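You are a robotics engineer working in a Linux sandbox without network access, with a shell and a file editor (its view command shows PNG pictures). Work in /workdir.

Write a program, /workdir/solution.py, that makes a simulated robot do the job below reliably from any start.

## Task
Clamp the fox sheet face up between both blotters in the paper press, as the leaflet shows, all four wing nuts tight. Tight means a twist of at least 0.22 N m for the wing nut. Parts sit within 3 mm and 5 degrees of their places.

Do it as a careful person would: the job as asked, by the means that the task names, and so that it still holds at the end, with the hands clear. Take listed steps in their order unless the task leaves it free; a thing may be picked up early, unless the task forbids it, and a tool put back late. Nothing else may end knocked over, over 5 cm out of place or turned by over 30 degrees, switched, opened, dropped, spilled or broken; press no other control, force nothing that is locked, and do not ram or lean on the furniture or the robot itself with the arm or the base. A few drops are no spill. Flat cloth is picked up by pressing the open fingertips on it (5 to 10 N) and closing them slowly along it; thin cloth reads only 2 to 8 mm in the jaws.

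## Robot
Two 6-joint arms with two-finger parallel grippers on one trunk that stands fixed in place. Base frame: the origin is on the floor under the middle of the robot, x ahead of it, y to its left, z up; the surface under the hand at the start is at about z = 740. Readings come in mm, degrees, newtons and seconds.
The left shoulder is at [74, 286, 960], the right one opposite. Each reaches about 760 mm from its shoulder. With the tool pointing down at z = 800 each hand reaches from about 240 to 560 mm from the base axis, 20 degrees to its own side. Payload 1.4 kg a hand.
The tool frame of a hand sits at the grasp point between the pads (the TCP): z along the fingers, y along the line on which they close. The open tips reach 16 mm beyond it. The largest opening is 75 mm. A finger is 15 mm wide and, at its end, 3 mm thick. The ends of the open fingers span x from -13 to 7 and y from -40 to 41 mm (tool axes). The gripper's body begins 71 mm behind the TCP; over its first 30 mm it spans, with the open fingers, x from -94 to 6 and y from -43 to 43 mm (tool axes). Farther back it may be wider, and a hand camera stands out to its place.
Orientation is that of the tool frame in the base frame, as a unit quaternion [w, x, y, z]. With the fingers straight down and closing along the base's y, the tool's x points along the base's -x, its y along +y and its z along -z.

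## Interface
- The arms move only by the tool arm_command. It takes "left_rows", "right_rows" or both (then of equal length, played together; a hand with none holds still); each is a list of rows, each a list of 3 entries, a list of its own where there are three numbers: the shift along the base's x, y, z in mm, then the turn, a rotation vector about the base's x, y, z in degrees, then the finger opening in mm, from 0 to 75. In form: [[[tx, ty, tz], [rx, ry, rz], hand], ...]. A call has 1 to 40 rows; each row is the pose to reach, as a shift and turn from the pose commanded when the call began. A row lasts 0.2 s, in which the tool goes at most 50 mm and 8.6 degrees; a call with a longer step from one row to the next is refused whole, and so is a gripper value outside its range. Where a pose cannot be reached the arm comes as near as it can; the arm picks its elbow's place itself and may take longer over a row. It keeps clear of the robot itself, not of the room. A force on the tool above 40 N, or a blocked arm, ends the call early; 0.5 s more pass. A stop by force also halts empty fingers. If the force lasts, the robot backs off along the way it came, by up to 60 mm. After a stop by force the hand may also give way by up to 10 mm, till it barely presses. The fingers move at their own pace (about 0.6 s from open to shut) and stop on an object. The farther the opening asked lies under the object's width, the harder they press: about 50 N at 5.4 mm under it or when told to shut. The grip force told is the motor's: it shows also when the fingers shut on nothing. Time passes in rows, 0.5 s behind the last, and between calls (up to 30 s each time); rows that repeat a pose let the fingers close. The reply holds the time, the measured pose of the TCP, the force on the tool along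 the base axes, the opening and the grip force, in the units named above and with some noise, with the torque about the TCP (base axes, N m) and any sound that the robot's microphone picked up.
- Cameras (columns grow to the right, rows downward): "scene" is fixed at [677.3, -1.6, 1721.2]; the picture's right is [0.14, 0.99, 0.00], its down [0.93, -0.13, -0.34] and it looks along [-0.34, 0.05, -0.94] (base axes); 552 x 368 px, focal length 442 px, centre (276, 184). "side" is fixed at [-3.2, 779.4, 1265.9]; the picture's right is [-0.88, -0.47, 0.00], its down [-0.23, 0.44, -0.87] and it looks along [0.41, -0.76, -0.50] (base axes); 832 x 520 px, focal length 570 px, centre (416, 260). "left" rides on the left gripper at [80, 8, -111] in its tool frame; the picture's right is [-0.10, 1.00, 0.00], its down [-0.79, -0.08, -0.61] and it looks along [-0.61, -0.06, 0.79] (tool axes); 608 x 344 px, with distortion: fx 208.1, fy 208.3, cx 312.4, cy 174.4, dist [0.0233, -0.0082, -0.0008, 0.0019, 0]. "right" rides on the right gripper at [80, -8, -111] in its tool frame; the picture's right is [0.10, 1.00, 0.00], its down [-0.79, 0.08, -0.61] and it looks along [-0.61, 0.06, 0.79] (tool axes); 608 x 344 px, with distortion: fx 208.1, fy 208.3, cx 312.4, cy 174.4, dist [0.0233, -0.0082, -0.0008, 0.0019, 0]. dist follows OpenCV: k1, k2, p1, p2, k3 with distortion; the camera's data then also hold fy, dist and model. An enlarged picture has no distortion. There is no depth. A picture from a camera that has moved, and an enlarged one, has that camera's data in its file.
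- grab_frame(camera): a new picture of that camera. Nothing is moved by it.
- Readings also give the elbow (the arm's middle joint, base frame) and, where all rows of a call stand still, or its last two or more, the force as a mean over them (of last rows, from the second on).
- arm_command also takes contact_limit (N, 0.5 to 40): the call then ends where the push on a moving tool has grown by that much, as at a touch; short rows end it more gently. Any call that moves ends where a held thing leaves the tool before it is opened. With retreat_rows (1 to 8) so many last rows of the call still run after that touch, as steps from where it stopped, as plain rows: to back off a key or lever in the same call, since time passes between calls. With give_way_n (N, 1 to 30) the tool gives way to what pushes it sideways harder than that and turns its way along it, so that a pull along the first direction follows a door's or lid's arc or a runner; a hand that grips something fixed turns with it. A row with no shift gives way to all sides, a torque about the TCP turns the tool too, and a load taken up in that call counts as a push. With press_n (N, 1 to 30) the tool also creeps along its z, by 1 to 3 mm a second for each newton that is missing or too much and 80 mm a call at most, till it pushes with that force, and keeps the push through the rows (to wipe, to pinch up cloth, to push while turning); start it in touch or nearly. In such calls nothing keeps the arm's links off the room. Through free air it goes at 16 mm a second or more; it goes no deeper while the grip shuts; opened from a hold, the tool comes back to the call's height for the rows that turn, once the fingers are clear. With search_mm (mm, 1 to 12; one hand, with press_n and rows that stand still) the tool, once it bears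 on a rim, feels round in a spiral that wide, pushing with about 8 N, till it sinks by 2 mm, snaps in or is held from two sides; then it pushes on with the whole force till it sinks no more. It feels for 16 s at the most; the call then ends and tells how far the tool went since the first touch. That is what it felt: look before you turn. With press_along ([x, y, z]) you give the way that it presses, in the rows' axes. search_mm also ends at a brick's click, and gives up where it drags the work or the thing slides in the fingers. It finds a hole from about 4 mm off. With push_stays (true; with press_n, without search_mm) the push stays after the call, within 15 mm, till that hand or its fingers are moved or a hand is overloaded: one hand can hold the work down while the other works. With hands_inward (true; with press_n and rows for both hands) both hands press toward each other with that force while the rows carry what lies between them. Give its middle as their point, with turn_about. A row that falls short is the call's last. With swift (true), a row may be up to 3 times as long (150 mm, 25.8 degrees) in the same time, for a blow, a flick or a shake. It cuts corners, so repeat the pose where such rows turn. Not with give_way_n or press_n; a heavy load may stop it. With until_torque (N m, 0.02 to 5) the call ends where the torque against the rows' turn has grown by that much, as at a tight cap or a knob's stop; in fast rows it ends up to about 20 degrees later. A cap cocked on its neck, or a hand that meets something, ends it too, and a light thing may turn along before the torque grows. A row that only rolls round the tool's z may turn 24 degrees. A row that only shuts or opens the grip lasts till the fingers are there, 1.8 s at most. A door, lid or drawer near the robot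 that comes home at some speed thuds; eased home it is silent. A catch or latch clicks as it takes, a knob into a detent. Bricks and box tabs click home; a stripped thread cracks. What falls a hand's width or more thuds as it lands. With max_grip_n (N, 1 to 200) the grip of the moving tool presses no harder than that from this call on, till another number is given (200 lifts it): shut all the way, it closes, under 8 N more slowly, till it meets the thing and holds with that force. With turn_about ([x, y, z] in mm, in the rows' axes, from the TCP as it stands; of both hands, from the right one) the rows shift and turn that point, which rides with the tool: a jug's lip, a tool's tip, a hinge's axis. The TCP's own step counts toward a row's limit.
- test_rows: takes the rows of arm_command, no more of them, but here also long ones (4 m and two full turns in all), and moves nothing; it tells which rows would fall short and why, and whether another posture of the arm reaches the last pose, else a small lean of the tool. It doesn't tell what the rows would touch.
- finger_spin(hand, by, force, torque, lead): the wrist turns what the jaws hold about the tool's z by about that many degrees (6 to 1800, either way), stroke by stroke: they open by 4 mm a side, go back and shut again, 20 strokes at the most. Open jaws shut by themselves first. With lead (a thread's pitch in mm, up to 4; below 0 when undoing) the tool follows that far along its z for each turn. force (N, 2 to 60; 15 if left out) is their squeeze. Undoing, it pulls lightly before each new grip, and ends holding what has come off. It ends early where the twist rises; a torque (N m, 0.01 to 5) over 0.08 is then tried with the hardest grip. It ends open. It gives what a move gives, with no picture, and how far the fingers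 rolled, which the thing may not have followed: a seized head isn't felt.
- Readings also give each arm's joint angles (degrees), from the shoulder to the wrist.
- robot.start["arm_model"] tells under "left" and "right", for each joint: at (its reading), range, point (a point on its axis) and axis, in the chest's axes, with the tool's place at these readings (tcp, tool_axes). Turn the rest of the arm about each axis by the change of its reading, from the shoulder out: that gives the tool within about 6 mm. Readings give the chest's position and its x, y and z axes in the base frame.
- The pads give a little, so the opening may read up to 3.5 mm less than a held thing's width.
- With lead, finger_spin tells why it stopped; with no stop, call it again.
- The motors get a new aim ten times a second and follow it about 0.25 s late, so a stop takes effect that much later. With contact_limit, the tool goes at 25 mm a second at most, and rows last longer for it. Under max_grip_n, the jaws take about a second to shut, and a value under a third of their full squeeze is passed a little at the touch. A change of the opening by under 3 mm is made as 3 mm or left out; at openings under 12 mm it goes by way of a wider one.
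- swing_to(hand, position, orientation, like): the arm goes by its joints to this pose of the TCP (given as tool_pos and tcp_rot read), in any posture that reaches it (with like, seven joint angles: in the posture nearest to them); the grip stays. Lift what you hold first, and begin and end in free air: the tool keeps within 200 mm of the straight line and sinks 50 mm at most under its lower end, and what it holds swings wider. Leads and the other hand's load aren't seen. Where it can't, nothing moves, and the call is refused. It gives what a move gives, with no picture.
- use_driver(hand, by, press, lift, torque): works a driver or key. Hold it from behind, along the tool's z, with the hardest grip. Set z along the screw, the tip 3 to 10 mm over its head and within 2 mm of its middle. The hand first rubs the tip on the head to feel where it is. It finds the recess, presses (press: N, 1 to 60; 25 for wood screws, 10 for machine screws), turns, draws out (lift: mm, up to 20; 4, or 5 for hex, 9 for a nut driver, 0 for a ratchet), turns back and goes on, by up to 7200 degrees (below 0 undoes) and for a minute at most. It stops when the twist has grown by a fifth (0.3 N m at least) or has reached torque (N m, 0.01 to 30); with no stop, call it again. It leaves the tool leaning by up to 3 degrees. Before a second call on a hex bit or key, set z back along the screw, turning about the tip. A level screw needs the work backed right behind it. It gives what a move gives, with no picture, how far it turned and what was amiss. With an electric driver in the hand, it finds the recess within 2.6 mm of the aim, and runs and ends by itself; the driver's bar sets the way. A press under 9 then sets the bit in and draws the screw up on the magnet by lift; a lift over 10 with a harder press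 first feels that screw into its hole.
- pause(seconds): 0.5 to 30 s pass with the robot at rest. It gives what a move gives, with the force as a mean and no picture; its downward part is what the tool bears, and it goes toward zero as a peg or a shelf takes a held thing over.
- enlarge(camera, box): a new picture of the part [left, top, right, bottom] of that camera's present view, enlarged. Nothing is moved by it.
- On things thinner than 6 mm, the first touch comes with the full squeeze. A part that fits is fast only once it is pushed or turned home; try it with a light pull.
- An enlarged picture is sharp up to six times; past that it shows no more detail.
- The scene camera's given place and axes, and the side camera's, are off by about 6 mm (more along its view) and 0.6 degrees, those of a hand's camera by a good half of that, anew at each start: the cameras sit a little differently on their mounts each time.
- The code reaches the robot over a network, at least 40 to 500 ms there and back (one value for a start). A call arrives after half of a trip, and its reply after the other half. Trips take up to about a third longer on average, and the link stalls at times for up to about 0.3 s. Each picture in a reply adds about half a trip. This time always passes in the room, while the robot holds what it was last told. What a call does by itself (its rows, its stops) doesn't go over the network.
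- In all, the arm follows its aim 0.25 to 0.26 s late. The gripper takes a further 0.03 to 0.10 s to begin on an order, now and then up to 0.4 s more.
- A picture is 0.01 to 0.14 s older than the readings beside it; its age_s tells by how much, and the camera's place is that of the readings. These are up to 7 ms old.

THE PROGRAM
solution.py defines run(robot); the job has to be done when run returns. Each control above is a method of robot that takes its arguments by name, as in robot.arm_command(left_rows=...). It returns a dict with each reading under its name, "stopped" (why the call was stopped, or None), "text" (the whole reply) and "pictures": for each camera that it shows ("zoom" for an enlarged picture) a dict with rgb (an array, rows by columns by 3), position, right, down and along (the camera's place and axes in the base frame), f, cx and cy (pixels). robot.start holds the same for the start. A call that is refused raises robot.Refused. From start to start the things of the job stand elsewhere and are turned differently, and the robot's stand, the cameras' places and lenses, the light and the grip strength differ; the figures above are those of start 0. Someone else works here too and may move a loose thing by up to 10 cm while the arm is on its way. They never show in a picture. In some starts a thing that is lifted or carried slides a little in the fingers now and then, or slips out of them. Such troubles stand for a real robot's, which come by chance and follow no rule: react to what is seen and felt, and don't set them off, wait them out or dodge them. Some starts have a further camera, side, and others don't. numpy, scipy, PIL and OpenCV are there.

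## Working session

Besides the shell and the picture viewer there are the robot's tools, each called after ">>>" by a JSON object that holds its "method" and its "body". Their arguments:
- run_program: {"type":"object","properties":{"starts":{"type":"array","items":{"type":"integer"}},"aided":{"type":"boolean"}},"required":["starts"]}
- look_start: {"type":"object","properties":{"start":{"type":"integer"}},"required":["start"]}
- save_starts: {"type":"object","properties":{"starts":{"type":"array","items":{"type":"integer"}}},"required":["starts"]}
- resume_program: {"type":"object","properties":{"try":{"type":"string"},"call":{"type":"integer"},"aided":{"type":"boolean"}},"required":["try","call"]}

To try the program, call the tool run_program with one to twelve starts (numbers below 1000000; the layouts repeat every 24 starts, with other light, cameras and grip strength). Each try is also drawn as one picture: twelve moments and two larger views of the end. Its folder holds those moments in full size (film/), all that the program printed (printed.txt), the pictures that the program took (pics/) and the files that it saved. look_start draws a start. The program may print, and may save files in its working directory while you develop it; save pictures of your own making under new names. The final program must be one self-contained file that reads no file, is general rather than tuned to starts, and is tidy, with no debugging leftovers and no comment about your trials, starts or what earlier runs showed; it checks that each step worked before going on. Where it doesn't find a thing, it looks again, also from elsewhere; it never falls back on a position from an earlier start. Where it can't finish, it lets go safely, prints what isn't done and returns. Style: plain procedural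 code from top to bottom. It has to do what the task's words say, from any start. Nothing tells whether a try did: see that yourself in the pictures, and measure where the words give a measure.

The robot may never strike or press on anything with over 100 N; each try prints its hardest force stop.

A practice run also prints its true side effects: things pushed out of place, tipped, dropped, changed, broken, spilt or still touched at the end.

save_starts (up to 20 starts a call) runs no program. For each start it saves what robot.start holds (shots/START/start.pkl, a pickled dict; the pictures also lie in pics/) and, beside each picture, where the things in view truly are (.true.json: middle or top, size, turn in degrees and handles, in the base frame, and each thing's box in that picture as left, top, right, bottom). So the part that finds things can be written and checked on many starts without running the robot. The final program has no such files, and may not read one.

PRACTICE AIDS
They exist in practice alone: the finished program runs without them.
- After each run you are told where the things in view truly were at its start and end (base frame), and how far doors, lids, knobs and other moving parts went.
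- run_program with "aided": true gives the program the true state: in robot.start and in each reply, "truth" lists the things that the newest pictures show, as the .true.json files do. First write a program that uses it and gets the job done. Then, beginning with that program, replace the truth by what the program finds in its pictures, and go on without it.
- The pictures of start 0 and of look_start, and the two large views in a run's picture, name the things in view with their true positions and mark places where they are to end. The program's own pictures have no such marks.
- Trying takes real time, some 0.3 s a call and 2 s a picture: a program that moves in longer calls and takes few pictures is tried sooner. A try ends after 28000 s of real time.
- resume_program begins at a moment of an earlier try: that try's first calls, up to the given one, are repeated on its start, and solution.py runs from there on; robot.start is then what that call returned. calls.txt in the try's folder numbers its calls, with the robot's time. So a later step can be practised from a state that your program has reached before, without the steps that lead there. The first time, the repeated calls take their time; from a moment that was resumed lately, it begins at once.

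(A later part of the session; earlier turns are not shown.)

```bash
cd /workdir && cat src/a_geom.py src/b_arm.py
```

```text
"""Loads the paper press: blotter, fox sheet, blotter, plate, washers, wing nuts.

Lengths are in mm and angles in degrees. A pose is a 4 x 4 matrix. The fixed camera finds
the parts; each arm is calibrated against the outline on the press base, and its hand
camera guides every grasp and every insertion.
"""
import itertools
import re
from types import SimpleNamespace

import cv2
import numpy as np
from scipy.optimize import least_squares
from scipy.spatial.transform import Rotation

X, Y, Z = np.eye(3)
FLIP = np.diag([-1.0, 1.0, -1.0])

# Heights; the board's top is taken as the datum and the arms are calibrated to it.
TABLE_Z, BOARD_Z, BASE_Z = 740.0, 748.0, 770.5

# Half sizes and other dimensions of the parts.
BOARD, TRUNK = (160.0, 395.0), (177.0, 300.0, 850.0)
PRESS = (118.0, 95.0)
OUTLINE = (85.7, 64.9)
STUDS = np.array([[98.0, 75, 0], [-98, 75, 0], [-98, -75, 0], [98, -75, 0]])
STUD_HEIGHT = 34.5
PLATE_THICK = 12.0
HANDLE, HANDLE_TOP = (50.0, 11.0), 38.0

job = SimpleNamespace()


class Trouble(Exception):
    """A step did not work."""


# ---------------------------------------------------------------- geometry

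def rot(axis, degrees):
    return cv2.Rodrigues(np.radians(degrees) * np.asarray(axis, float))[0]


def turn_of(R):
    return Rotation.from_matrix(R).as_rotvec(degrees=True)


def unit(v):
    v = np.asarray(v, float)
    return v / (np.linalg.norm(v, axis=-1, keepdims=True) + 1e-12)


def pose(R, p):
    T = np.eye(4)
    T[:3, :3], T[:3, 3] = R, p
    return T


def flat(x, y, z, yaw=0.0):
    return pose(rot(Z, yaw), [x, y, z])


def inv(T):
    return pose(T[:3, :3].T, -T[:3, :3].T @ T[:3, 3])


def apply(T, P):
    return np.asarray(P, float) @ T[:3, :3].T + T[:3, 3]


def shifted(T, d):
    return pose(T[:3, :3], T[:3, 3] + d)


def twisted(T, d):
    """T shifted by d[:3] and turned about its own origin by the rotation vector d[3:]."""
    return pose(rot(d[3:], 1) @ T[:3, :3], T[:3, 3] + d[:3])


def turned(T, point, axis, degrees):
    R = rot(axis, degrees)
    return pose(R @ T[:3, :3], point + R @ (T[:3, 3] - point))


def between(A, B):
    """The twist that takes pose A to pose B."""
    return np.r_[B[:3, 3] - A[:3, 3], turn_of(B[:3, :3] @ A[:3, :3].T)]


def heading(v):
    return np.degrees(np.arctan2(v[1], v[0]))


def wrap(degrees, period=360):
    return (degrees + period / 2) % period - period / 2


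def tilt_of(T):
    return np.degrees(np.arccos(np.clip(T[2, 2], -1, 1)))


def levelled(T, z):
    return flat(T[0, 3], T[1, 3], z, heading(T[:3, 0]))


def pointing_down(yaw=0.0, lean=0.0):
    """Fingers down, the camera behind them as seen along yaw, the tips leaning ahead."""
    return rot(Z, yaw) @ rot(Y, -lean) @ FLIP


def ramp(x, low, high):
    return np.clip((x - low) / (high - low), 0, 1)


def box_distance(T, half, P):
    d = np.abs(apply(inv(T), P)) - half
    return np.linalg.norm(np.maximum(d, 0), axis=-1) + np.minimum(d.max(-1), 0)


def box_points(half, step):
    axes = [np.linspace(-h, h, int(2 * h / step) + 2) if h > 1.5 else [0.0] for h in half]
    return np.array(list(itertools.product(*axes)))


# ---------------------------------------------------------------- arm model

JOINT_RANGE = np.array([[-148, 148], [-88, 118], [-88, 85], [-178, -2], [-88, 88], [-118, 118.0]])
UPPER_ARM, FOREARM, WRIST, HAND = 264.0, np.array([245.0, 0, 60]), 74.0, np.array([44.0, 0, 166.3])
FRICTION_BAND = np.array([0.19, 0.7, 0.45, 0.35, 0.34, 0.34])
GEAR_PLAY = 0.15
SOFTNESS = np.array([0.8, 0.8, 0.8, 5.7, 5.7, 5.7])
# Spread of the arm's errors: joint zeros, sag, place of the arm, mount of its camera.
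ERROR_SPREAD = np.array([1, 1, 2, 3, 3, 2, 0.01, 0.1, 0.3, 0.5, 0.4, 0.01,
                         15, 15, 15, 4, 4, 4, 0.4, 0.4, 0.4])


def chain(arm, q):
    """Points on the joint axes, the axes and the tool pose for joint angles q."""
    R1 = rot(Z, q[0])
    R2, R3, R4 = (R1 @ rot(Y, pitch) for pitch in np.cumsum(q[1:4]))
    R5 = R4 @ rot(X, q[4])
    R6 = R5 @ rot(Z, q[5]) @ FLIP
    steps = [arm.root, R1 @ [20, 0, 0], R2[:, 2] * UPPER_ARM, R3 @ FOREARM, -R4[:, 2] * WRIST, 0 * Z]
    points = np.cumsum(steps, axis=0)
    axes = np.array([Z, R1[:, 1], R1[:, 1], R1[:, 1], R4[:, 0], R5[:, 2]])
    return points, axes, pose(R6, points[5] + R6 @ HAND)


def forward(arm, q):
    return chain(arm, q)[2]


def levers(arm, q, point=0 * Z):
    """For each joint, how far a degree moves the point that lies at this offset from the TCP."""
    points, axes, T = chain(arm, q)
    return np.radians(np.cross(axes, T[:3, 3] + point - points))


def inverse(arm, T):
    """Joint angles for a tool pose, and how many mm the arm is short of full stretch."""
    wrist = T[:3, 3] - T[:3, :3] @ HAND - arm.root
    pan = heading(wrist)
    M = rot(Z, -pan) @ T[:3, :3] @ FLIP
    pitch, side, roll = np.degrees([np.arctan2(M[0, 2], M[2, 2]), np.arcsin(np.clip(-M[1, 2], -1, 1)),
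                                    np.arctan2(M[1, 0], M[1, 1])])
    v = rot(Z, -pan) @ wrist - [20, 0, 0] + rot(Y, pitch)[:, 2] * WRIST
    span, fore = np.hypot(v[0], v[2]), np.linalg.norm(FOREARM)
    bend = np.arccos(np.clip((span ** 2 - UPPER_ARM ** 2 - fore ** 2) / (2 * UPPER_ARM * fore), -1, 1))
    lift = np.degrees(np.arctan2(v[0], v[2]) - np.arctan2(fore * np.sin(bend), UPPER_ARM + fore * np.cos(bend)))
    elbow = np.degrees(bend - np.arctan2(FOREARM[0], FOREARM[2]))
    return np.array([pan, lift, elbow, pitch - lift - elbow, side, roll]), UPPER_ARM + fore - span


def gravity_torques(arm, q):
    points, axes, T = chain(arm, q)
    masses = [(1, 1.4, points[1:3].mean(0)), (2, 1.0, points[2:4].mean(0)), (4, 0.9, points[4]),
              (5, 0.7, points[4] + 85 * T[:3, 2])]
    torques = np.zeros(6)
    for joint, kg, centre in masses:
        torques[:joint + 1] += (np.cross(centre - points, -0.00981 * kg * Z) * axes).sum(1)[:joint + 1]
    return torques - [0, 7, 4, 0, 0, 0]


def load_torques(arm, q):
    """The joint torques from the burden, the force that is expected on the tool."""
    return np.degrees(levers(arm, q)) @ arm.burden / 1000 if arm.burden.any() else np.zeros(6)


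def joint_errors(arm, q):
    return arm.errors[:6] + arm.errors[6:12] * (gravity_torques(arm, q) + load_torques(arm, q))


def true_pose(arm, q, play=0.0):
    return shifted(forward(arm, q + joint_errors(arm, q) + play * np.eye(6)[0]), arm.errors[12:15])


def joints_for(arm, T):
    """Joint readings that truly put the tool at T, and the room left to the arm's limits."""
    q, spare = inverse(arm, shifted(T, -arm.errors[12:15]))
    q = q - joint_errors(arm, q - arm.errors[:6])
    room = np.minimum(q - JOINT_RANGE[:, 0], JOINT_RANGE[:, 1] - q).min() - 1.5
    return q, min(room, spare - 3, (q[2] + 64) / 2)


def tool_pose(arm):
    return true_pose(arm, arm.q, arm.play)


def camera_mount(arm):
    return twisted(arm.mount, arm.errors[15:])


def read_pose(reading, name):
    w, x, y, z = reading[name + "_tcp_rot"]
    return pose(Rotation.from_quat([x, y, z, w]).as_matrix(), reading[name + "_tool_pos"])


def read_joints(arm, reading):
    """The joint angles, from their own readings and the finer one of the tool's position."""
    signs = [-arm.side, 1, 1, 1, arm.side, arm.side]
    q = (np.delete(reading[arm.name + "_joint angles"], 2) - [0, 0, 90, 90, 90, 0]) * signs
    L = levers(arm, q)
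    return q + L @ np.linalg.solve(L.T @ L + 4 * np.eye(3), reading[arm.name + "_tool_pos"] - forward(arm, q)[:3, 3])


def make_arm(name):
    start = job.robot.start
    first_axis = start["arm_model"][name]["point"][0]
    T = read_pose(start, name)
    arm = SimpleNamespace(name=name, side=1 if name == "left" else -1, command=T, errors=np.zeros(21),
                          root=np.add(start["chest position"], [first_axis[0], first_axis[1], 0]),
                          mount=inv(T) @ camera_pose(start["pictures"][name]), play=0.0,
                          opening=75.0, held=None, hold=None, load=None, burden=0 * Z, sag=np.zeros(6),
                          adrift=False, calibrated=False)
    arm.q = read_joints(arm, start)
    return arm


def note(reply):
    """Takes over the readings of a reply."""
    for arm in job.arms:
        if arm.name + "_tool_pos" in reply:
            q = read_joints(arm, reply)
            arm.play = np.clip(arm.play - (q[0] - arm.q[0]), -GEAR_PLAY, GEAR_PLAY)
            arm.q, arm.angles = q, list(reply[arm.name + "_joint angles"])
            arm.gap = reply[arm.name + "_finger_gap"]
            arm.force = np.array(reply.get(arm.name + "_mean force", reply[arm.name + "_wrist_force"]))
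            arm.torque = np.array(reply[arm.name + "_wrist_torque"])
    return reply


# ---------------------------------------------------------------- clearance

def hand_balls(opening):
    """Balls (x, y, z, radius) that fill the hand, in tool axes."""
    finger = [(4, 1.5, 14, 2), (-3, 1.5, 14, 2), (3, 2.5, 5, 3), (-11, 2.5, 4, 3), (2, 3.5, -6, 4),
              (-19, 3.5, -6, 4), (0, 6, -20, 6), (-16, 6, -20, 6), (-32, 5, -20, 6), (-4, 10, -38, 10),
              (-26, 10, -38, 10), (-48, 9, -40, 9), (-6, 16, -57, 12), (-34, 16, -57, 12),
              (-62, 16, -57, 12), (-86, 16, -57, 11)]
    balls = [(x, s * (y + opening / 2), z, r) for x, y, z, r in finger for s in (1, -1)]
    balls += [(x, y, -78, 12) for x in (-5, -32, -60, -86) for y in (-32, 0, 32)]
    balls += [(-44, 0, z, 31) for z in (-105, -135)] + [(-44, 0, -170, 40), (-84, 0, -100, 16)]
    balls += [(x, 0, -124, 10) for x in (10, 35, 60)] + [(87, 0, -121, 20)]
    return np.array(balls, float)


def tool_balls(T, opening, load=None):
    balls = hand_balls(opening)
    if load is not None:
        balls = np.vstack([balls, load])
    return np.c_[apply(T, balls[:, :3]), balls[:, 3]]


def arm_balls(arm, q, opening, load=None):
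    points, axes, T = chain(arm, q + arm.errors[:6])
    links = [points[2] + f * (points[3] - points[2]) for f in (0, 0.25, 0.5, 0.75, 1)]
    links += [points[4] + 45 * axes[4], points[1:3].mean(0)]
    balls = np.vstack([np.c_[links, np.full(len(links), 42.0)], tool_balls(T, opening, load)])
    return balls + np.r_[arm.errors[12:15], 0]


def clearances(balls, skip=()):
    """For each thing of the room, the least distance to it from the balls."""
    return np.array([(box_distance(T, half, balls[..., :3]) - balls[..., 3]).min(-1)
                     for name, (T, half) in obstacles().items() if not name.startswith(tuple(skip))])


def clearance(balls, skip=()):
    return clearances(balls, skip).min()


def arms_apart(arm, balls):
    other = job.arms[arm is job.arms[0]]
    theirs = arm_balls(other, other.q, other.opening, other.load)[::2]
    ours = balls.reshape(-1, 4)[::3]
    return (np.linalg.norm(ours[:, None, :3] - theirs[:, :3], axis=2) - ours[:, 3:] - theirs[:, 3]).min()


def posture_ok(arm, T, opening, margin, skip=(), load=None):
    q, room = joints_for(arm, T)
    return room > 0 and clearance(arm_balls(arm, q, opening, load), skip) > margin


def leg_clear(arm, qa, qb, margin):
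    """Whether the joints can go straight from qa to qb; less room is asked to things close to the ends."""
    for degrees in (12, 1.5):
        steps = int(np.abs((qb - qa) * [1.5, 1.5, 1.2, 1, 1, 0.6]).max() / degrees) + 2
        balls = np.array([arm_balls(arm, q, arm.opening, arm.load) for q in np.linspace(qa, qb, steps)])
        room = clearances(balls)
        if (room.min(1) < np.minimum(margin, room[:, [0, -1]].min(1) - 1)).any() or arms_apart(arm, balls) < 25:
            return False
    return True


def plan(arm, goal, margin=22):
    """Joint waypoints from the present posture to the goal that keep clear of the room."""
    def raised(q, height, back):
        T = true_pose(arm, q)
        inward = unit((arm.root - T[:3, 3]) * [1, 1, 0])
        high = joints_for(arm, shifted(T, height * Z + back * inward))[0]
        return np.clip(high, JOINT_RANGE[:, 0] + [4, 4, 26, 4, 4, 4], JOINT_RANGE[:, 1] - 4)

    lifts = [(0, 0), (35, 0), (80, 10), (140, 30), (210, 60)]
    pairs = sorted(itertools.product(lifts, lifts), key=lambda p: p[0][0] + p[1][0])
    routes = [[raised(arm.q, *a)] * (a[0] > 0) + [raised(goal, *b)] * (b[0] > 0) for a, b in pairs]
    for a, b in pairs:
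        first, last = raised(arm.q, *a), raised(goal, *b)
        for folded in ([5, -5, -85], [-10, 0, -75]):
            middle = (first + last) / 2
            middle[1:4] = folded
            routes.append([first, middle, last])
    known = {}
    ends = clearances(np.array([arm_balls(arm, q, arm.opening, arm.load) for q in (arm.q, goal)]))
    for route in routes:
        points = [arm.q] + route + [goal]
        room = clearances(np.array([arm_balls(arm, q, arm.opening, arm.load) for q in points]))
        if (room.min(1) < np.minimum(margin, ends.min(1) - 1)).any():
            continue
        for qa, qb in zip(points, points[1:]):
            key = (qa.tobytes(), qb.tobytes())
            if key not in known:
                known[key] = leg_clear(arm, qa, qb, margin)
            if not known[key]:
                break
        else:
            return points[1:]
    if margin > 8:
        return plan(arm, goal, margin / 2)
    raise Trouble("no clear way for the %s arm" % arm.name)


# ---------------------------------------------------------------- motion

def send(arm, commands, opening=None, **options):
    """Plays commanded tool poses as rows and returns the last reply."""
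    if opening is not None:
        arm.opening = float(np.clip(opening, 0, 75))
    for first in range(0, len(commands), 40):
        part = commands[first:first + 40]
        steps = [between(arm.command, T) for T in part]
        rows = [[d[:3].tolist(), d[3:].tolist(), arm.opening] for d in steps]
        reply = note(job.robot.arm_command(**{arm.name + "_rows": rows}, **options))
        record(arm, [arm.command] + part, options)  # DEV
        arm.command = part[-1]
        if reply["stopped"]:
            arm.command, arm.adrift = forward(arm, arm.q), True
            break
        short = re.search(r"out of reach.*?row (\d+)", reply["text"])
        if short:
            arm.command, arm.adrift = part[min(int(short[1]), len(part)) - 1], True
            break
    return reply


def joint_rows(arm, waypoints, speed, start=None):
    """Commanded poses along joint waypoints at up to speed mm a row, eased at both ends."""
    points = [inverse(arm, arm.command)[0] if start is None else start] + list(waypoints)
    fine = [points[0]]
    for qa, qb in zip(points, points[1:]):
        count = int(np.abs(qb - qa).max() / 2) + 1
        fine += [qa + (qb - qa) * (i + 1) / count for i in range(count)]
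    poses = [forward(arm, q) for q in fine]
    steps = np.array([between(A, B) for A, B in zip(poses, poses[1:])])
    cost = np.maximum(np.linalg.norm(steps[:, :3], axis=1) / speed,
                      np.linalg.norm(steps[:, 3:], axis=1) / min(8.0, speed / 3))
    along = np.r_[0, np.cumsum(cost + 1e-9)]
    count = int(along[-1]) + 1
    pace = np.r_[0.5, np.ones(count - 1), 0.5] if count > 2 else np.ones(count)
    marks = np.cumsum(pace) / pace.sum() * along[-1]
    return [forward(arm, np.array([np.interp(m, along, joint) for joint in np.transpose(fine)])) for m in marks]


def against_friction(arm, goal, start):
    """The joint command that ends at the goal readings although the joints drag."""
    command = goal + arm.sag + FRICTION_BAND * np.clip((goal - start) / 0.12, -1, 1) - SOFTNESS * load_torques(arm, goal)
    return np.clip(command, JOINT_RANGE[:, 0] + 0.3, JOINT_RANGE[:, 1] - 0.3)


def goal_joints(arm, T):
    q, room = joints_for(arm, T)
    if room < -30:
        raise Trouble("out of the %s arm's reach" % arm.name)
    q[0] -= np.clip(arm.play - 3 * (q[0] - arm.play - arm.q[0]), -GEAR_PLAY, GEAR_PLAY)
    return q


def checked(reply):
    if reply["stopped"]:
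        raise Trouble("the arm was stopped: " + reply["stopped"])
    return reply


def regain(arm):
    """Sets the commanded pose anew, in free air: it drifts over many calls, and is lost where one ends early."""
    T = forward(arm, against_friction(arm, arm.q, arm.q))
    x, y, z, w = Rotation.from_matrix(T[:3, :3]).as_quat()
    try:
        note(job.robot.swing_to(hand=arm.name, position=T[:3, 3].tolist(), orientation=[w, x, y, z], like=arm.angles))
    except job.robot.Refused as refusal:  # DEV
        return log("REGAIN refused", refusal)  # DEV
    except job.robot.Refused:
        return
    log("regain", arm.name, arm.adrift, between(T, forward(arm, arm.q)))  # DEV
    arm.command, arm.adrift = T, False


def travel_joints(arm, goal, speed=46):
    """Goes to a posture in free air by a clear way, slowing down at its corners."""
    regain(arm)
    route, rows = plan(arm, goal), []
    route = [against_friction(arm, end, start) for start, end in zip([arm.q] + route, route)]
    for start, end in zip([None] + route, route):
        rows += joint_rows(arm, [end], speed, start)
    return checked(send(arm, rows))


def travel(arm, T, opening=None, speed=46):
    """Takes the tool to a pose in free air, with the other arm folded away."""
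    if opening is not None and abs(opening - arm.opening) > 2:
        arm.opening = opening
    park(job.arms[arm is job.arms[0]])
    return travel_joints(arm, goal_joints(arm, T), speed)


def glide_route(arm, poses):
    """Joint commands that take the tool along straight lines through the poses."""
    route, here, q = [], tool_pose(arm), arm.q
    for T in poses:
        d = between(here, T)
        count = int(max(np.linalg.norm(d[:3]) / 8, np.linalg.norm(d[3:]) / 4)) + 1
        for i in range(count):
            goal = goal_joints(arm, twisted(here, d * (i + 1) / count))
            route.append(against_friction(arm, goal, q))
            q = goal
        here = T
    return route


def glide(arm, *poses, opening=None, speed=20, **options):
    return send(arm, joint_rows(arm, glide_route(arm, poses), speed), opening, **options)


def wrist_step(arm, shift):
    """The change of the wrist's joints that shifts the tool so in the level."""
    L = levers(arm, arm.q + arm.errors[:6], 10 * tool_pose(arm)[:3, 2])[3:5, :2]
    return np.r_[0, 0, 0, np.linalg.solve(L @ L.T + 0.3 * np.eye(2), L @ shift), 0]


def settle(arm, T, within=0.8, tries=6):
    """Corrects the command until the readings put the tool at T; the wrist takes up the last bit."""
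    for _ in range(tries):
        if arm.adrift:
            regain(arm)
        off = between(tool_pose(arm), T)
        aside, close = np.hypot(*off[:2]), abs(off[2]) < 1 + within and np.linalg.norm(off[3:]) < 1.4
        if close and aside < within:
            return
        goal = goal_joints(arm, T)
        if close and aside < 3:
            goal = arm.q + wrist_step(arm, off[:2])
        moving = np.abs(goal - arm.q) > 0.05
        command = np.where(moving, against_friction(arm, goal, arm.q), inverse(arm, arm.command)[0])
        checked(send(arm, joint_rows(arm, [command], 20)))
        limit = 0.4 + np.linalg.norm(arm.burden) / 3
        arm.sag = np.clip(arm.sag + 0.3 * (goal - arm.q) * moving, -limit, limit)
    log("settle gave up", between(tool_pose(arm), T))  # DEV


def trim(arm, miss):
    """Takes up with the wrist alone the level miss that the function tells; the other joints rest in their friction."""
    leads, each = np.outer([0, 0.3, -0.3], np.ones(6)), np.arange(6)
    for _ in range(8):
        log("trim", miss())  # DEV
        step = -wrist_step(arm, miss())
        way = (np.sign(step) * (np.abs(step) > [1, 1, 1, 0.11, 0.14, 1])).astype(int)
        if not way.any():
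            return
        goal = arm.q + step * np.abs(way)
        checked(send(arm, [forward(arm, goal + leads[way, each] - SOFTNESS * load_torques(arm, goal))] * 2))
        leads[way, each] += 0.7 * (goal - arm.q) * np.abs(way)


def dip(arm, depth):
    """Lowers the tool by the shoulder alone, which keeps it on a known arc however the joints stick."""
    turn = FRICTION_BAND[1] - depth / levers(arm, arm.q + arm.errors[:6])[1, 2]
    rest = arm.q - SOFTNESS * load_torques(arm, arm.q)
    return checked(send(arm, [forward(arm, rest + np.eye(6)[1] * a) for a in np.linspace(0, turn, int(depth / 2.5) + 3)]))


def dip_way(arm):
    """How the tool moves for each mm that it dips."""
    way = levers(arm, arm.q + arm.errors[:6])[1]
    return -way / way[2]


def fingers(arm, opening, force=200):
    """Opens or shuts the fingers and returns the gap."""
    send(arm, [arm.command], opening, max_grip_n=force)
    return arm.gap


def park(arm):
    """Folds the arm away to its own side, out of the fixed camera's view of the board."""
    goal = np.array([85 * arm.side, -5, 5, -20, 0, 0.0])
    if np.abs(goal - arm.q).max() > 5:
        travel_joints(arm, goal)
```

```bash
cd /workdir && cat src/g_grip.py src/i_plate.py src/j_small.py
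```

```text
# ---------------------------------------------------------------- taking and holding

TIP_CORNERS = np.array([[6.0, 0, 17], [-5.5, 0, 17]])


def tips_round(point, R, level):
    """The tool pose with the very ends of the fingers round the point and down on the level."""
    T = pose(R, point - R @ [0.3 + 4 * -R[2, 0], 0, 13])
    return shifted(T, (level - apply(T, TIP_CORNERS)[:, 2].min()) * Z)


def room_along(arm, poses):
    return min(joints_for(arm, T)[1] for T in poses)


def off_trunk(arm, q, opening):
    """The room between the trunk and a hand that bears down at q, going by the readings as the robot itself does."""
    balls = tool_balls(shifted(forward(arm, q), -10 * Z), opening)
    return (box_distance(np.eye(4), TRUNK, balls[:, :3]) - balls[:, 3]).min()


def room_for(arm, T, opening, skip, load=None, lift=45):
    """How much room to spare the hand has at T and above it; the fingers' ends may be on the surface."""
    q, room = joints_for(arm, T)
    if room > 1:
        room = min(room, joints_for(arm, shifted(T, lift * Z))[1] + 1)
    if room <= 1:
        return room - 1
    balls = arm_balls(arm, q, opening, load)
    ends = np.linalg.norm(balls[:, :3] - apply(T, 17 * Z), axis=1) < opening / 2 + 22
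    floors = ("table", "board", "base", "plate")
    return min(room - 1, clearance(balls[~ends], skip) - 5, 2 * clearance(balls[ends], tuple(skip) + floors) - 3,
               4 * clearance(balls[ends] + [0, 0, 7, 0], skip) - 6, off_trunk(arm, q, opening))


def look_at(arm, part, reach):
    """Finds a washer or a nut anew with the hand's camera; tells whether it lies about as was thought."""
    view = hand_view(arm, apply(part.T, np.vstack(part.kind.body)), max(reach, 10) + 4)
    T, found = locate_small(view, part.kind, apply(part.T, part.kind.middle), reach, [part.T])
    show("look", view, between(part.T, T), found, guess=part.T)  # DEV
    if found < 0.5:
        raise Trouble("a part is not where it was seen")
    change, part.T = between(part.T, T), T
    return np.linalg.norm(change[:3]) < 16 and np.linalg.norm(change[3:]) < 20


def rise(arm, height, speed=15):
    return glide(arm, shifted(tool_pose(arm), height * Z), speed=speed)


def push(arm, shift, speed=4):
    """Shifts the commanded pose, whatever the tool meets: the soft arm then presses or drags."""
    count = int(np.linalg.norm(shift) / speed) + 1
    return checked(send(arm, [shifted(arm.command, shift * (i + 1) / count) for i in range(count)]))


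def bear_down(arm, T, depth=4):
    """Goes straight to T and on downward until the soft arm rests lightly on what is there."""
    checked(glide(arm, T, shifted(T, -depth * Z), speed=7))
    for _ in range(4):
        before = tool_pose(arm)[2, 3]
        if before > T[2, 3] - depth + 3.5 and arm.force[2] > 2.5:
            return
        push(arm, -3 * Z)
        log("bear", tool_pose(arm)[2, 3] - T[2, 3], arm.force)  # DEV
        if before - tool_pose(arm)[2, 3] < 0.6:
            return


def take_hold(arm, part, width, slack=3.5):
    """Shuts the fingers on a part and notes how it lies in the hand."""
    gap = fingers(arm, 0)
    log("gap", gap, width)  # DEV
    if not width - slack - 1 < gap < width + 1.5:
        raise Trouble("the fingers did not close on the part as they should")
    arm.held, arm.hold, part.state = part, inv(tool_pose(arm)) @ part.T, "held"
    carry(arm, arm.hold)


def carry(arm, hold):
    half = arm.held.kind.half
    step = max(8, half.max() / 4)
    points = box_points(np.maximum(half - 3, 0), step) + arm.held.kind.middle
    arm.hold, arm.load = hold, np.c_[apply(hold, points), np.full(len(points), 3.0)]


def holder_of(part):
    return next(arm for arm in job.arms if arm.held is part)


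def let_go(arm, opening, state="loose"):
    fingers(arm, opening)
    if arm.held:
        arm.held.T, arm.held.state = tool_pose(arm) @ arm.hold, state
    arm.held = arm.hold = arm.load = None


# ---------------------------------------------------------------- plate

HANDLE_OPENING, PLATE_WEIGHT = 50, 3.6


def plate_place():
    return job.base @ flat(0, 0, stack_height(3))


def handle_grips():
    """Tool poses in the plate's axes that hold the handle over the middle, each with its lean."""
    grips = []
    for yaw, lean in itertools.product((0, 180), range(-20, 51, 5)):
        R = pointing_down(yaw, lean)
        T = pose(R, 27 * Z - R @ [-2, 0, 5])
        grips.append((shifted(T, max(0, PLATE_THICK + 4 - apply(T, TIP_CORNERS)[:, 2].min()) * Z), lean))
    return grips


def plan_plate():
    """The arm and the grip with which the plate can be both taken and laid."""
    options = []
    for arm, (grip, lean), yaw in itertools.product(job.arms, handle_grips(), (0, 180)):
        place = plate_place() @ flat(0, 0, 0, yaw)
        ends = [job.plate.T @ grip, place @ grip]
        room = room_along(arm, ends + [shifted(T, 75 * Z) for T in ends])
        if room > 1 and all(posture_ok(arm, T, HANDLE_OPENING, 1, ["handle", "plate"]) for T in ends):
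            options.append((min(room, 18) - abs(lean) / 4 + whim(), arm, grip))
    if not options:
        raise Trouble("no hand can bring the plate to the press")
    log("plate room", max(o[0] for o in options))  # DEV
    return max(options, key=lambda o: o[0])[1:]


def take_handle(arm, grip):
    travel(arm, shifted(job.plate.T @ grip, 45 * Z), HANDLE_OPENING)
    view = hand_view(arm, apply(job.plate.T, corners(PRESS)), 30)
    seen, found = locate_plate(view, job.plate.T, 20)
    show("plate", view, between(job.plate.T, seen), found)  # DEV
    if found < 0.45:
        raise Trouble("the plate is not where it was seen")
    job.plate.T = seen
    settle(arm, shifted(seen @ grip, 45 * Z), 3)
    checked(glide(arm, seen @ grip, speed=10))
    settle(arm, seen @ grip, 1.5)
    take_hold(arm, job.plate, 2 * HANDLE[1])


def see_plate_in_hand(arm):
    """Measures with the hand's camera how the plate hangs in the fingers."""
    expected = tool_pose(arm) @ arm.hold
    view = hand_view(arm, apply(expected, corners(PRESS)), 20)
    guesses = [turned(expected, tool_pose(arm)[:3, 3], expected[:3, 1], a) for a in (0, 3, -3, 7, -7)]
    T, found = best_fit(view, PLATE, guesses, 4, [3, 3, 3, 3, 3, 1])
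    show("inhand", view, between(expected, T), found)  # DEV
    if found < 0.45:
        raise Trouble("the plate is not in the hand as it was")
    carry(arm, inv(tool_pose(arm)) @ T)


def see_held_plate(arm, reach):
    """Measures with the fixed camera where the plate hangs over the base."""
    expected = tool_pose(arm) @ arm.hold
    view = scene_view(apply(expected, corners(PRESS)), 25)
    T, found = best_fit(view, PLATE, nudged(expected), reach, [10, 10, 0.02, 0.02, 0.02, 3], 0.88)
    show("plate", view, between(expected, T), found)  # DEV
    if found < 0.45:
        raise Trouble("the plate is not in the hand as it was")
    carry(arm, inv(tool_pose(arm)) @ T)


def wiggle(arm, radius, sink):
    """Circles the commanded pose outward and back to the middle, turning to and fro and sinking."""
    commands, rows = [], int(4 * radius + 2)
    for i in range(1, rows + 1):
        size, phase = radius * np.sin(np.pi * i / rows), i * np.pi / max(3, 0.6 * radius)
        shift = [size * np.cos(phase), size * np.sin(phase), -sink * min(1, 2 * i / rows)]
        commands.append(twisted(arm.command, np.r_[shift, 0, 0, size / 4 * np.sin(0.63 * phase)]))
    return checked(send(arm, commands))


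def height_over(arm, place):
    return (tool_pose(arm) @ arm.hold)[2, 3] - place[2, 3]


def lower_plate(arm, place, farther, radius):
    """Aims the plate's holes that much beyond the studs and lets it down, circling; tells whether it went on."""
    tips = STUD_HEIGHT - stack_height(3)
    above = shifted(place, farther * unit((place[:3, 3] - arm.root) * [1, 1, 0]) + (tips + 6) * Z)
    see_plate_in_hand(arm)
    for _ in range(4):
        settle(arm, above @ inv(arm.hold), 0.8, 4)
        see_held_plate(arm, 5)
        off = between(tool_pose(arm) @ arm.hold, above)
        log("hover", off, arm.sag)  # DEV
        if np.hypot(*off[:2]) < 0.9 and abs(off[5]) < 0.4:
            break
    rel("press plate")  # DEV
    checked(rise(arm, tips - 6 - height_over(arm, place), 3))
    log("lower", height_over(arm, place) - tips, between(place, tool_pose(arm) @ arm.hold), arm.force)  # DEV
    wiggle(arm, radius, 5)
    log("lower", height_over(arm, place) - tips, between(place, tool_pose(arm) @ arm.hold), arm.force)  # DEV
    if height_over(arm, place) > tips - 7:
        rel("press plate")  # DEV
        checked(glide(arm, shifted(above, 5 * Z) @ inv(arm.hold), speed=5))
        return False
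    arm.burden = 0 * Z
    push(arm, -(height_over(arm, place) + 12) * Z, 3)
    for _ in range(4):
        before = height_over(arm, place)
        wiggle(arm, 2, 5)
        if before - height_over(arm, place) < 0.7:
            see_plate_in_hand(arm)
            log("seat", before, height_over(arm, place), arm.force)  # DEV
            if height_over(arm, place) < 4.5:
                return True
    arm.burden = -PLATE_WEIGHT * Z
    checked(glide(arm, shifted(above, 5 * Z) @ inv(arm.hold), speed=5))
    return False


def take_plate():
    arm, grip = plan_plate()
    log("PLAN", arm.name, grip[:3, 2])  # DEV
    take_handle(arm, grip)
    arm.burden = -PLATE_WEIGHT * Z
    lifted = shifted(tool_pose(arm), 70 * Z)
    checked(glide(arm, lifted, speed=10))
    settle(arm, lifted, 4)
    see_plate_in_hand(arm)


def put_plate_back(arm):
    """Sets the held plate down where it was taken."""
    T = levelled(job.plate.T, job.plate.T[2, 3]) @ inv(arm.hold)
    if between(T, tool_pose(arm))[2] > 10:
        travel(arm, shifted(T, 50 * Z), speed=30)
    checked(glide(arm, T, speed=6))
    arm.burden, arm.sag = 0 * Z, np.zeros(6)
    bear_down(arm, T, 2)
    let_go(arm, HANDLE_OPENING)


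def lay_plate():
    if job.closed:
        return
    take_plate()
    arm = holder_of(job.plate)
    place = max((plate_place() @ flat(0, 0, 0, yaw) for yaw in (0, 180)),
                key=lambda place: room_along(arm, [shifted(place, z * Z) @ inv(arm.hold) for z in (0, 60)]))
    travel(arm, shifted(place, 60 * Z) @ inv(arm.hold), speed=30)
    see_held_plate(arm, 12)
    checked(glide(arm, shifted(place, 40 * Z) @ inv(arm.hold), speed=8))
    tries = ((0, 3.5), (-2, 5), (-1, 8), (-3.5, 5), (1.5, 6), (-1, 9.5))
    if not any(lower_plate(arm, place, farther, radius) for farther, radius in tries):
        raise Trouble("the plate does not go on the studs")
    arm.sag = np.zeros(6)
    checked(send(arm, [forward(arm, arm.q)]))
    let_go(arm, HANDLE_OPENING, "laid")
    job.plate.T, job.closed = place, True
    checked(rise(arm, 45))
    park(arm)
    rel("blotter", "press plate"); snapshot("plate")  # DEV


# ---------------------------------------------------------------- washers and nuts in the hand

# With this lean the wrist stands over the fingertips, so the arm hardly moves as they turn.
SPIN_LEAN = 11


def lies_flat(part):
    return tilt_of(part.T) < 14


def underside(kind):
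    return kind.middle[2] - kind.half[2]


def grip_size(part, turn=0):
    """The part's width where it is gripped, and the opening with which the fingers come."""
    if part.kind is WASHER:
        return 22, 36
    if turn % 180:
        width = np.ptp(apply(part.T, np.vstack(NUT.body)) @ grip_pose(part, turn, 0)[:3, 1])
        return width, width + 12
    return (16, 30) if lies_flat(part) else (39.5, 54)


def grip_pose(part, turn, lean, back=0):
    """The tool round a washer, the hub of a standing nut or the wing tips of a lying one; it may stay back by some mm."""
    T = part.T
    if lies_flat(part):
        bottom = apply(T, underside(part.kind) * Z)
        point, yaw, level = bottom + 4 * Z, heading(T[:3, 0]), bottom[2]
    elif part.kind is WASHER:
        point, yaw, level = apply(T, 3 * Z), heading(T[:3, 2]), max(BOARD_Z, T[2, 3] - 9)
    else:
        point, yaw, level = apply(T, 12 * Z), heading(T[:3, 0]) + 90, apply(T, np.vstack(NUT.body))[:, 2].min()
    return tips_round(point - back * rot(Z, yaw + turn)[:, 0], pointing_down(yaw + turn, lean), level)


def roomiest(arm, choices, opening, skip, lift=45):
    """Of the choices (tool pose, yaw), the room to spare and the yaw of the best; the wrist is rather left straight."""
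    rated = []
    for T, yaw in choices:
        room = min(15, room_for(arm, T, opening, skip, lift=lift))
        rated.append((room - abs(joints_for(arm, T)[0][5]) / 200 + whim() * (room > 4), room, yaw))
    return max(rated)[1:]


def best_grip(arm, part, lean, original=None):
    """The room to spare and the turn of the best grip with this lean; a part may be a stand-in for its original."""
    turns = range(0, 360, 20) if part.kind is WASHER and lies_flat(part) else (0, 180)
    return roomiest(arm, [(grip_pose(part, turn, lean), turn) for turn in turns], grip_size(part)[1], [name_of(original or part)])


def pick_small(arm, part, turn, lean, back=0):
    """Takes a washer or a nut, unless the hand's camera shows it lying otherwise than was thought; tells which."""
    width, opening = grip_size(part, turn)
    travel(arm, shifted(grip_pose(part, turn, lean, back), 42 * Z), opening)
    if not look_at(arm, part, 18):
        return False
    above = shifted(grip_pose(part, turn, lean, back), (np.ptp(apply(part.T, np.vstack(part.kind.body))[:, 2]) + 4) * Z)
    checked(glide(arm, above))
    settle(arm, above, 1.2)
    if not look_at(arm, part, 6):
        checked(rise(arm, 25))
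        return False
    T = grip_pose(part, turn, lean, back)
    bear_down(arm, T)
    log("down", between(T, tool_pose(arm)), arm.force)  # DEV
    if tool_pose(arm)[2, 3] > T[2, 3] + 4:
        raise Trouble("the fingers did not get down beside the part")
    take_hold(arm, part, width, width - 3 if back or part.kind is NUT and turn % 180 else 3.5)
    carry(arm, inv(T) @ part.T)
    checked(send(arm, [forward(arm, arm.q)]))
    checked(rise(arm, 35))
    return True


def in_tool_axes(arm, view):
    back = inv(tool_pose(arm))
    return SimpleNamespace(**{**vars(view), "T": back @ view.T, "screens": [apply(back, body) for body in view.screens]})


def see_hold(arm, view):
    """Measures how the small part lies in the hand; that it has sunk or tipped is believed only where it is plain."""
    view, kind = in_tool_axes(arm, view), arm.held.kind
    hold, found = best_fit(view, kind, [shifted(arm.hold, x * X) for x in (0, 2, -2, -5)], 2.5, [4, 0.3, 0.02, 0.05, 0.05, 3], 0.75)
    sunk, sunk_fit = best_fit(view, kind, [hold, shifted(hold, [-2, 0, 3])], 2.5, [4, 0.3, 2, 0.05, 0.05, 3], max(0.7, found))
    tipped, tipped_fit = best_fit(view, kind, [sunk], 2.5, [4, 0.3, 2, 0.05, 8, 3])
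    show("hold", view, hold[:3, 3], found, sunk[:3, 3], sunk_fit, between(arm.hold, tipped)[4], tipped_fit)  # DEV
    if abs(sunk[2, 3] - hold[2, 3]) > 2 and sunk_fit > found + 0.03:
        hold, found = sunk, sunk_fit
    if abs(between(hold, tipped)[4]) > 3 and tipped_fit > found + 0.1:
        hold, found = tipped, tipped_fit
    if found < 0.4:
        raise Trouble("the part is no longer in the hand as it was")
    carry(arm, hold)


# ---------------------------------------------------------------- putting parts on the studs

def new_seats():
    """For each stud, in crosswise order: the parts on it, and how far its nut has come."""
    return [SimpleNamespace(index=i, washer=None, nut=None, down=False, tight=False) for i in (0, 2, 1, 3)]


def stud_tip(seat, base=None):
    return apply(job.base if base is None else base, STUDS[seat.index] + STUD_HEIGHT * Z)


def bare_length(seat):
    return STUD_HEIGHT - stack_height(3) - PLATE_THICK - (8 if seat.washer else 0)


def bare_stud(seat):
    """The stud as far as it shows, in axes at its tip."""
    length = bare_length(seat)
    marks = [circle(-length * Z, 11, 40) + (dark_inside,)] if seat.washer else []
    return make_kind([np.vstack([cylinder(4, -length, -1), circle(0 * Z, 3, 32)[0]])], steely, any_edge, 0.8, marks)


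def on_stud(seat, yaw, lean, base=None):
    """The tool pose in which the hand holds a part that is all the way down on the stud."""
    bottom = stud_tip(seat, base) - bare_length(seat) * Z
    return tips_round(bottom + 4 * Z, pointing_down(yaw, lean), bottom[2])


def names_at(seat):
    return ["stud%d" % seat.index] + [name_of(part) for part in (seat.washer, seat.nut) if part]


def best_approach(arm, seat, lean):
    """The room to spare and the yaw with which a washer is best put on this stud."""
    yaws = heading(stud_tip(seat) - arm.root) + np.arange(-100, 101, 20)
    return roomiest(arm, [(on_stud(seat, yaw, lean), yaw) for yaw in yaws], 36, names_at(seat), 60)


def find_stud(view, seat, tip, reach):
    T, found = locate(view, bare_stud(seat), [flat(*tip)], reach, [reach, reach, 0.4, 0.01, 0.01, 0.01])
    show("stud", view, T[:3, 3] - tip, found)  # DEV
    if found < 0.4:
        raise Trouble("a stud is not where it was seen")
    return T[:3, 3]


def see_stud(arm, seat, tip, reach):
    """Measures in one picture the part in the hand and the stud below it; returns the stud's tip."""
    body = np.vstack(arm.held.kind.body)
    view = hand_view(arm, np.vstack([apply(tool_pose(arm) @ arm.hold, body), tip, tip - 20 * Z]), reach + 6)
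    see_hold(arm, view)
    view.screens += [apply(tool_pose(arm) @ arm.hold, piece) for piece in arm.held.kind.body]
    return find_stud(view, seat, tip, reach)


def holding_over(arm, tip, yaw, gap):
    """The tool pose that holds the part level and its underside gap mm over the tip."""
    R = inv(arm.hold)[:3, :3]
    T = flat(*tip + (gap - underside(arm.held.kind)) * Z, yaw - heading(-R[:, 0]))
    return T @ inv(arm.hold)


def gap_over(arm, tip):
    return apply(tool_pose(arm) @ arm.hold, underside(arm.held.kind) * Z) - tip


def landing(arm, tip):
    """How far from the tip the held part comes down when the arm dips."""
    gap = gap_over(arm, tip)
    return (gap + (gap[2] + 0.5) * dip_way(arm))[:2]


def line_up(arm, seat, tip, yaw, aside):
    """Aims the held part, from just above, at the stud, guided by the hand's camera; returns the stud's tip."""
    hover = shifted(holding_over(arm, tip, yaw, 0), -7 * dip_way(arm))
    checked(glide(arm, hover, speed=10))
    for _ in range(4):
        if not 3 < gap_over(arm, tip)[2] < 11 or np.hypot(*landing(arm, tip)) > 4:
            settle(arm, shifted(holding_over(arm, tip, yaw, 0), -7 * dip_way(arm)), 3, 3)
        trim(arm, lambda: landing(arm, tip) - aside)
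        tip = see_stud(arm, seat, tip, 3)
        log("lined", landing(arm, tip), gap_over(arm, tip)[2])  # DEV
        if np.hypot(*landing(arm, tip) - aside) < 0.7:
            break
    return tip


def touch_downs(arm, seat, yaw):
    """Lets the held part down on the stud, again and again with a slightly other aim; yields the stud's tip."""
    travel(arm, holding_over(arm, stud_tip(seat), yaw, 28))
    tip = see_stud(arm, seat, stud_tip(seat), 18)
    for ahead, across in ((0, 0), (0, 0), (1.3, 0), (-1.3, 0), (0, 1.3), (0, -1.3)):
        tip = line_up(arm, seat, tip, yaw, (rot(Z, yaw) @ [ahead, across, 0])[:2])
        dip(arm, gap_over(arm, tip)[2] + 10)
        log("touch", gap_over(arm, tip), arm.force)  # DEV
        yield tip
        checked(rise(arm, 10 - gap_over(arm, tip)[2], 5))
    raise Trouble("a washer or a nut does not go on its stud")


def washer_place(seat, tip):
    return flat(*tip - (bare_length(seat) - 4) * Z)


def washer_is_on(view, seat, tip):
    """Whether the view shows a washer lying round this stud, which had none."""
    place = washer_place(seat, tip)
    view.screens.append(apply(flat(*tip), cylinder(4.5, 4 - bare_length(seat), 0)))
    T, found = best_fit(view, WASHER, [place], 3, [2, 2, 0.05, 0.05, 0.05, 0.05])
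    show("seated", view, between(place, T), found)  # DEV
    return found > 0.45 and np.linalg.norm(between(place, T)[:2]) < 4


def fit_washer(arm, seat, yaw):
    for tip in touch_downs(arm, seat, yaw):
        if gap_over(arm, tip)[2] > -4:
            push(arm, -4 * Z)
        if gap_over(arm, tip)[2] < -4:
            break
    checked(glide(arm, holding_over(arm, tip, yaw, 2 - bare_length(seat)), speed=5))
    washer = arm.held
    let_go(arm, 36)
    checked(rise(arm, 35))
    if not washer_is_on(hand_view(arm, washer_place(seat, tip)[:3, 3], 28), seat, tip):
        raise Trouble("a washer did not stay on its stud")
    washer.T, washer.state, seat.washer = washer_place(seat, stud_tip(seat)), "on", washer
```

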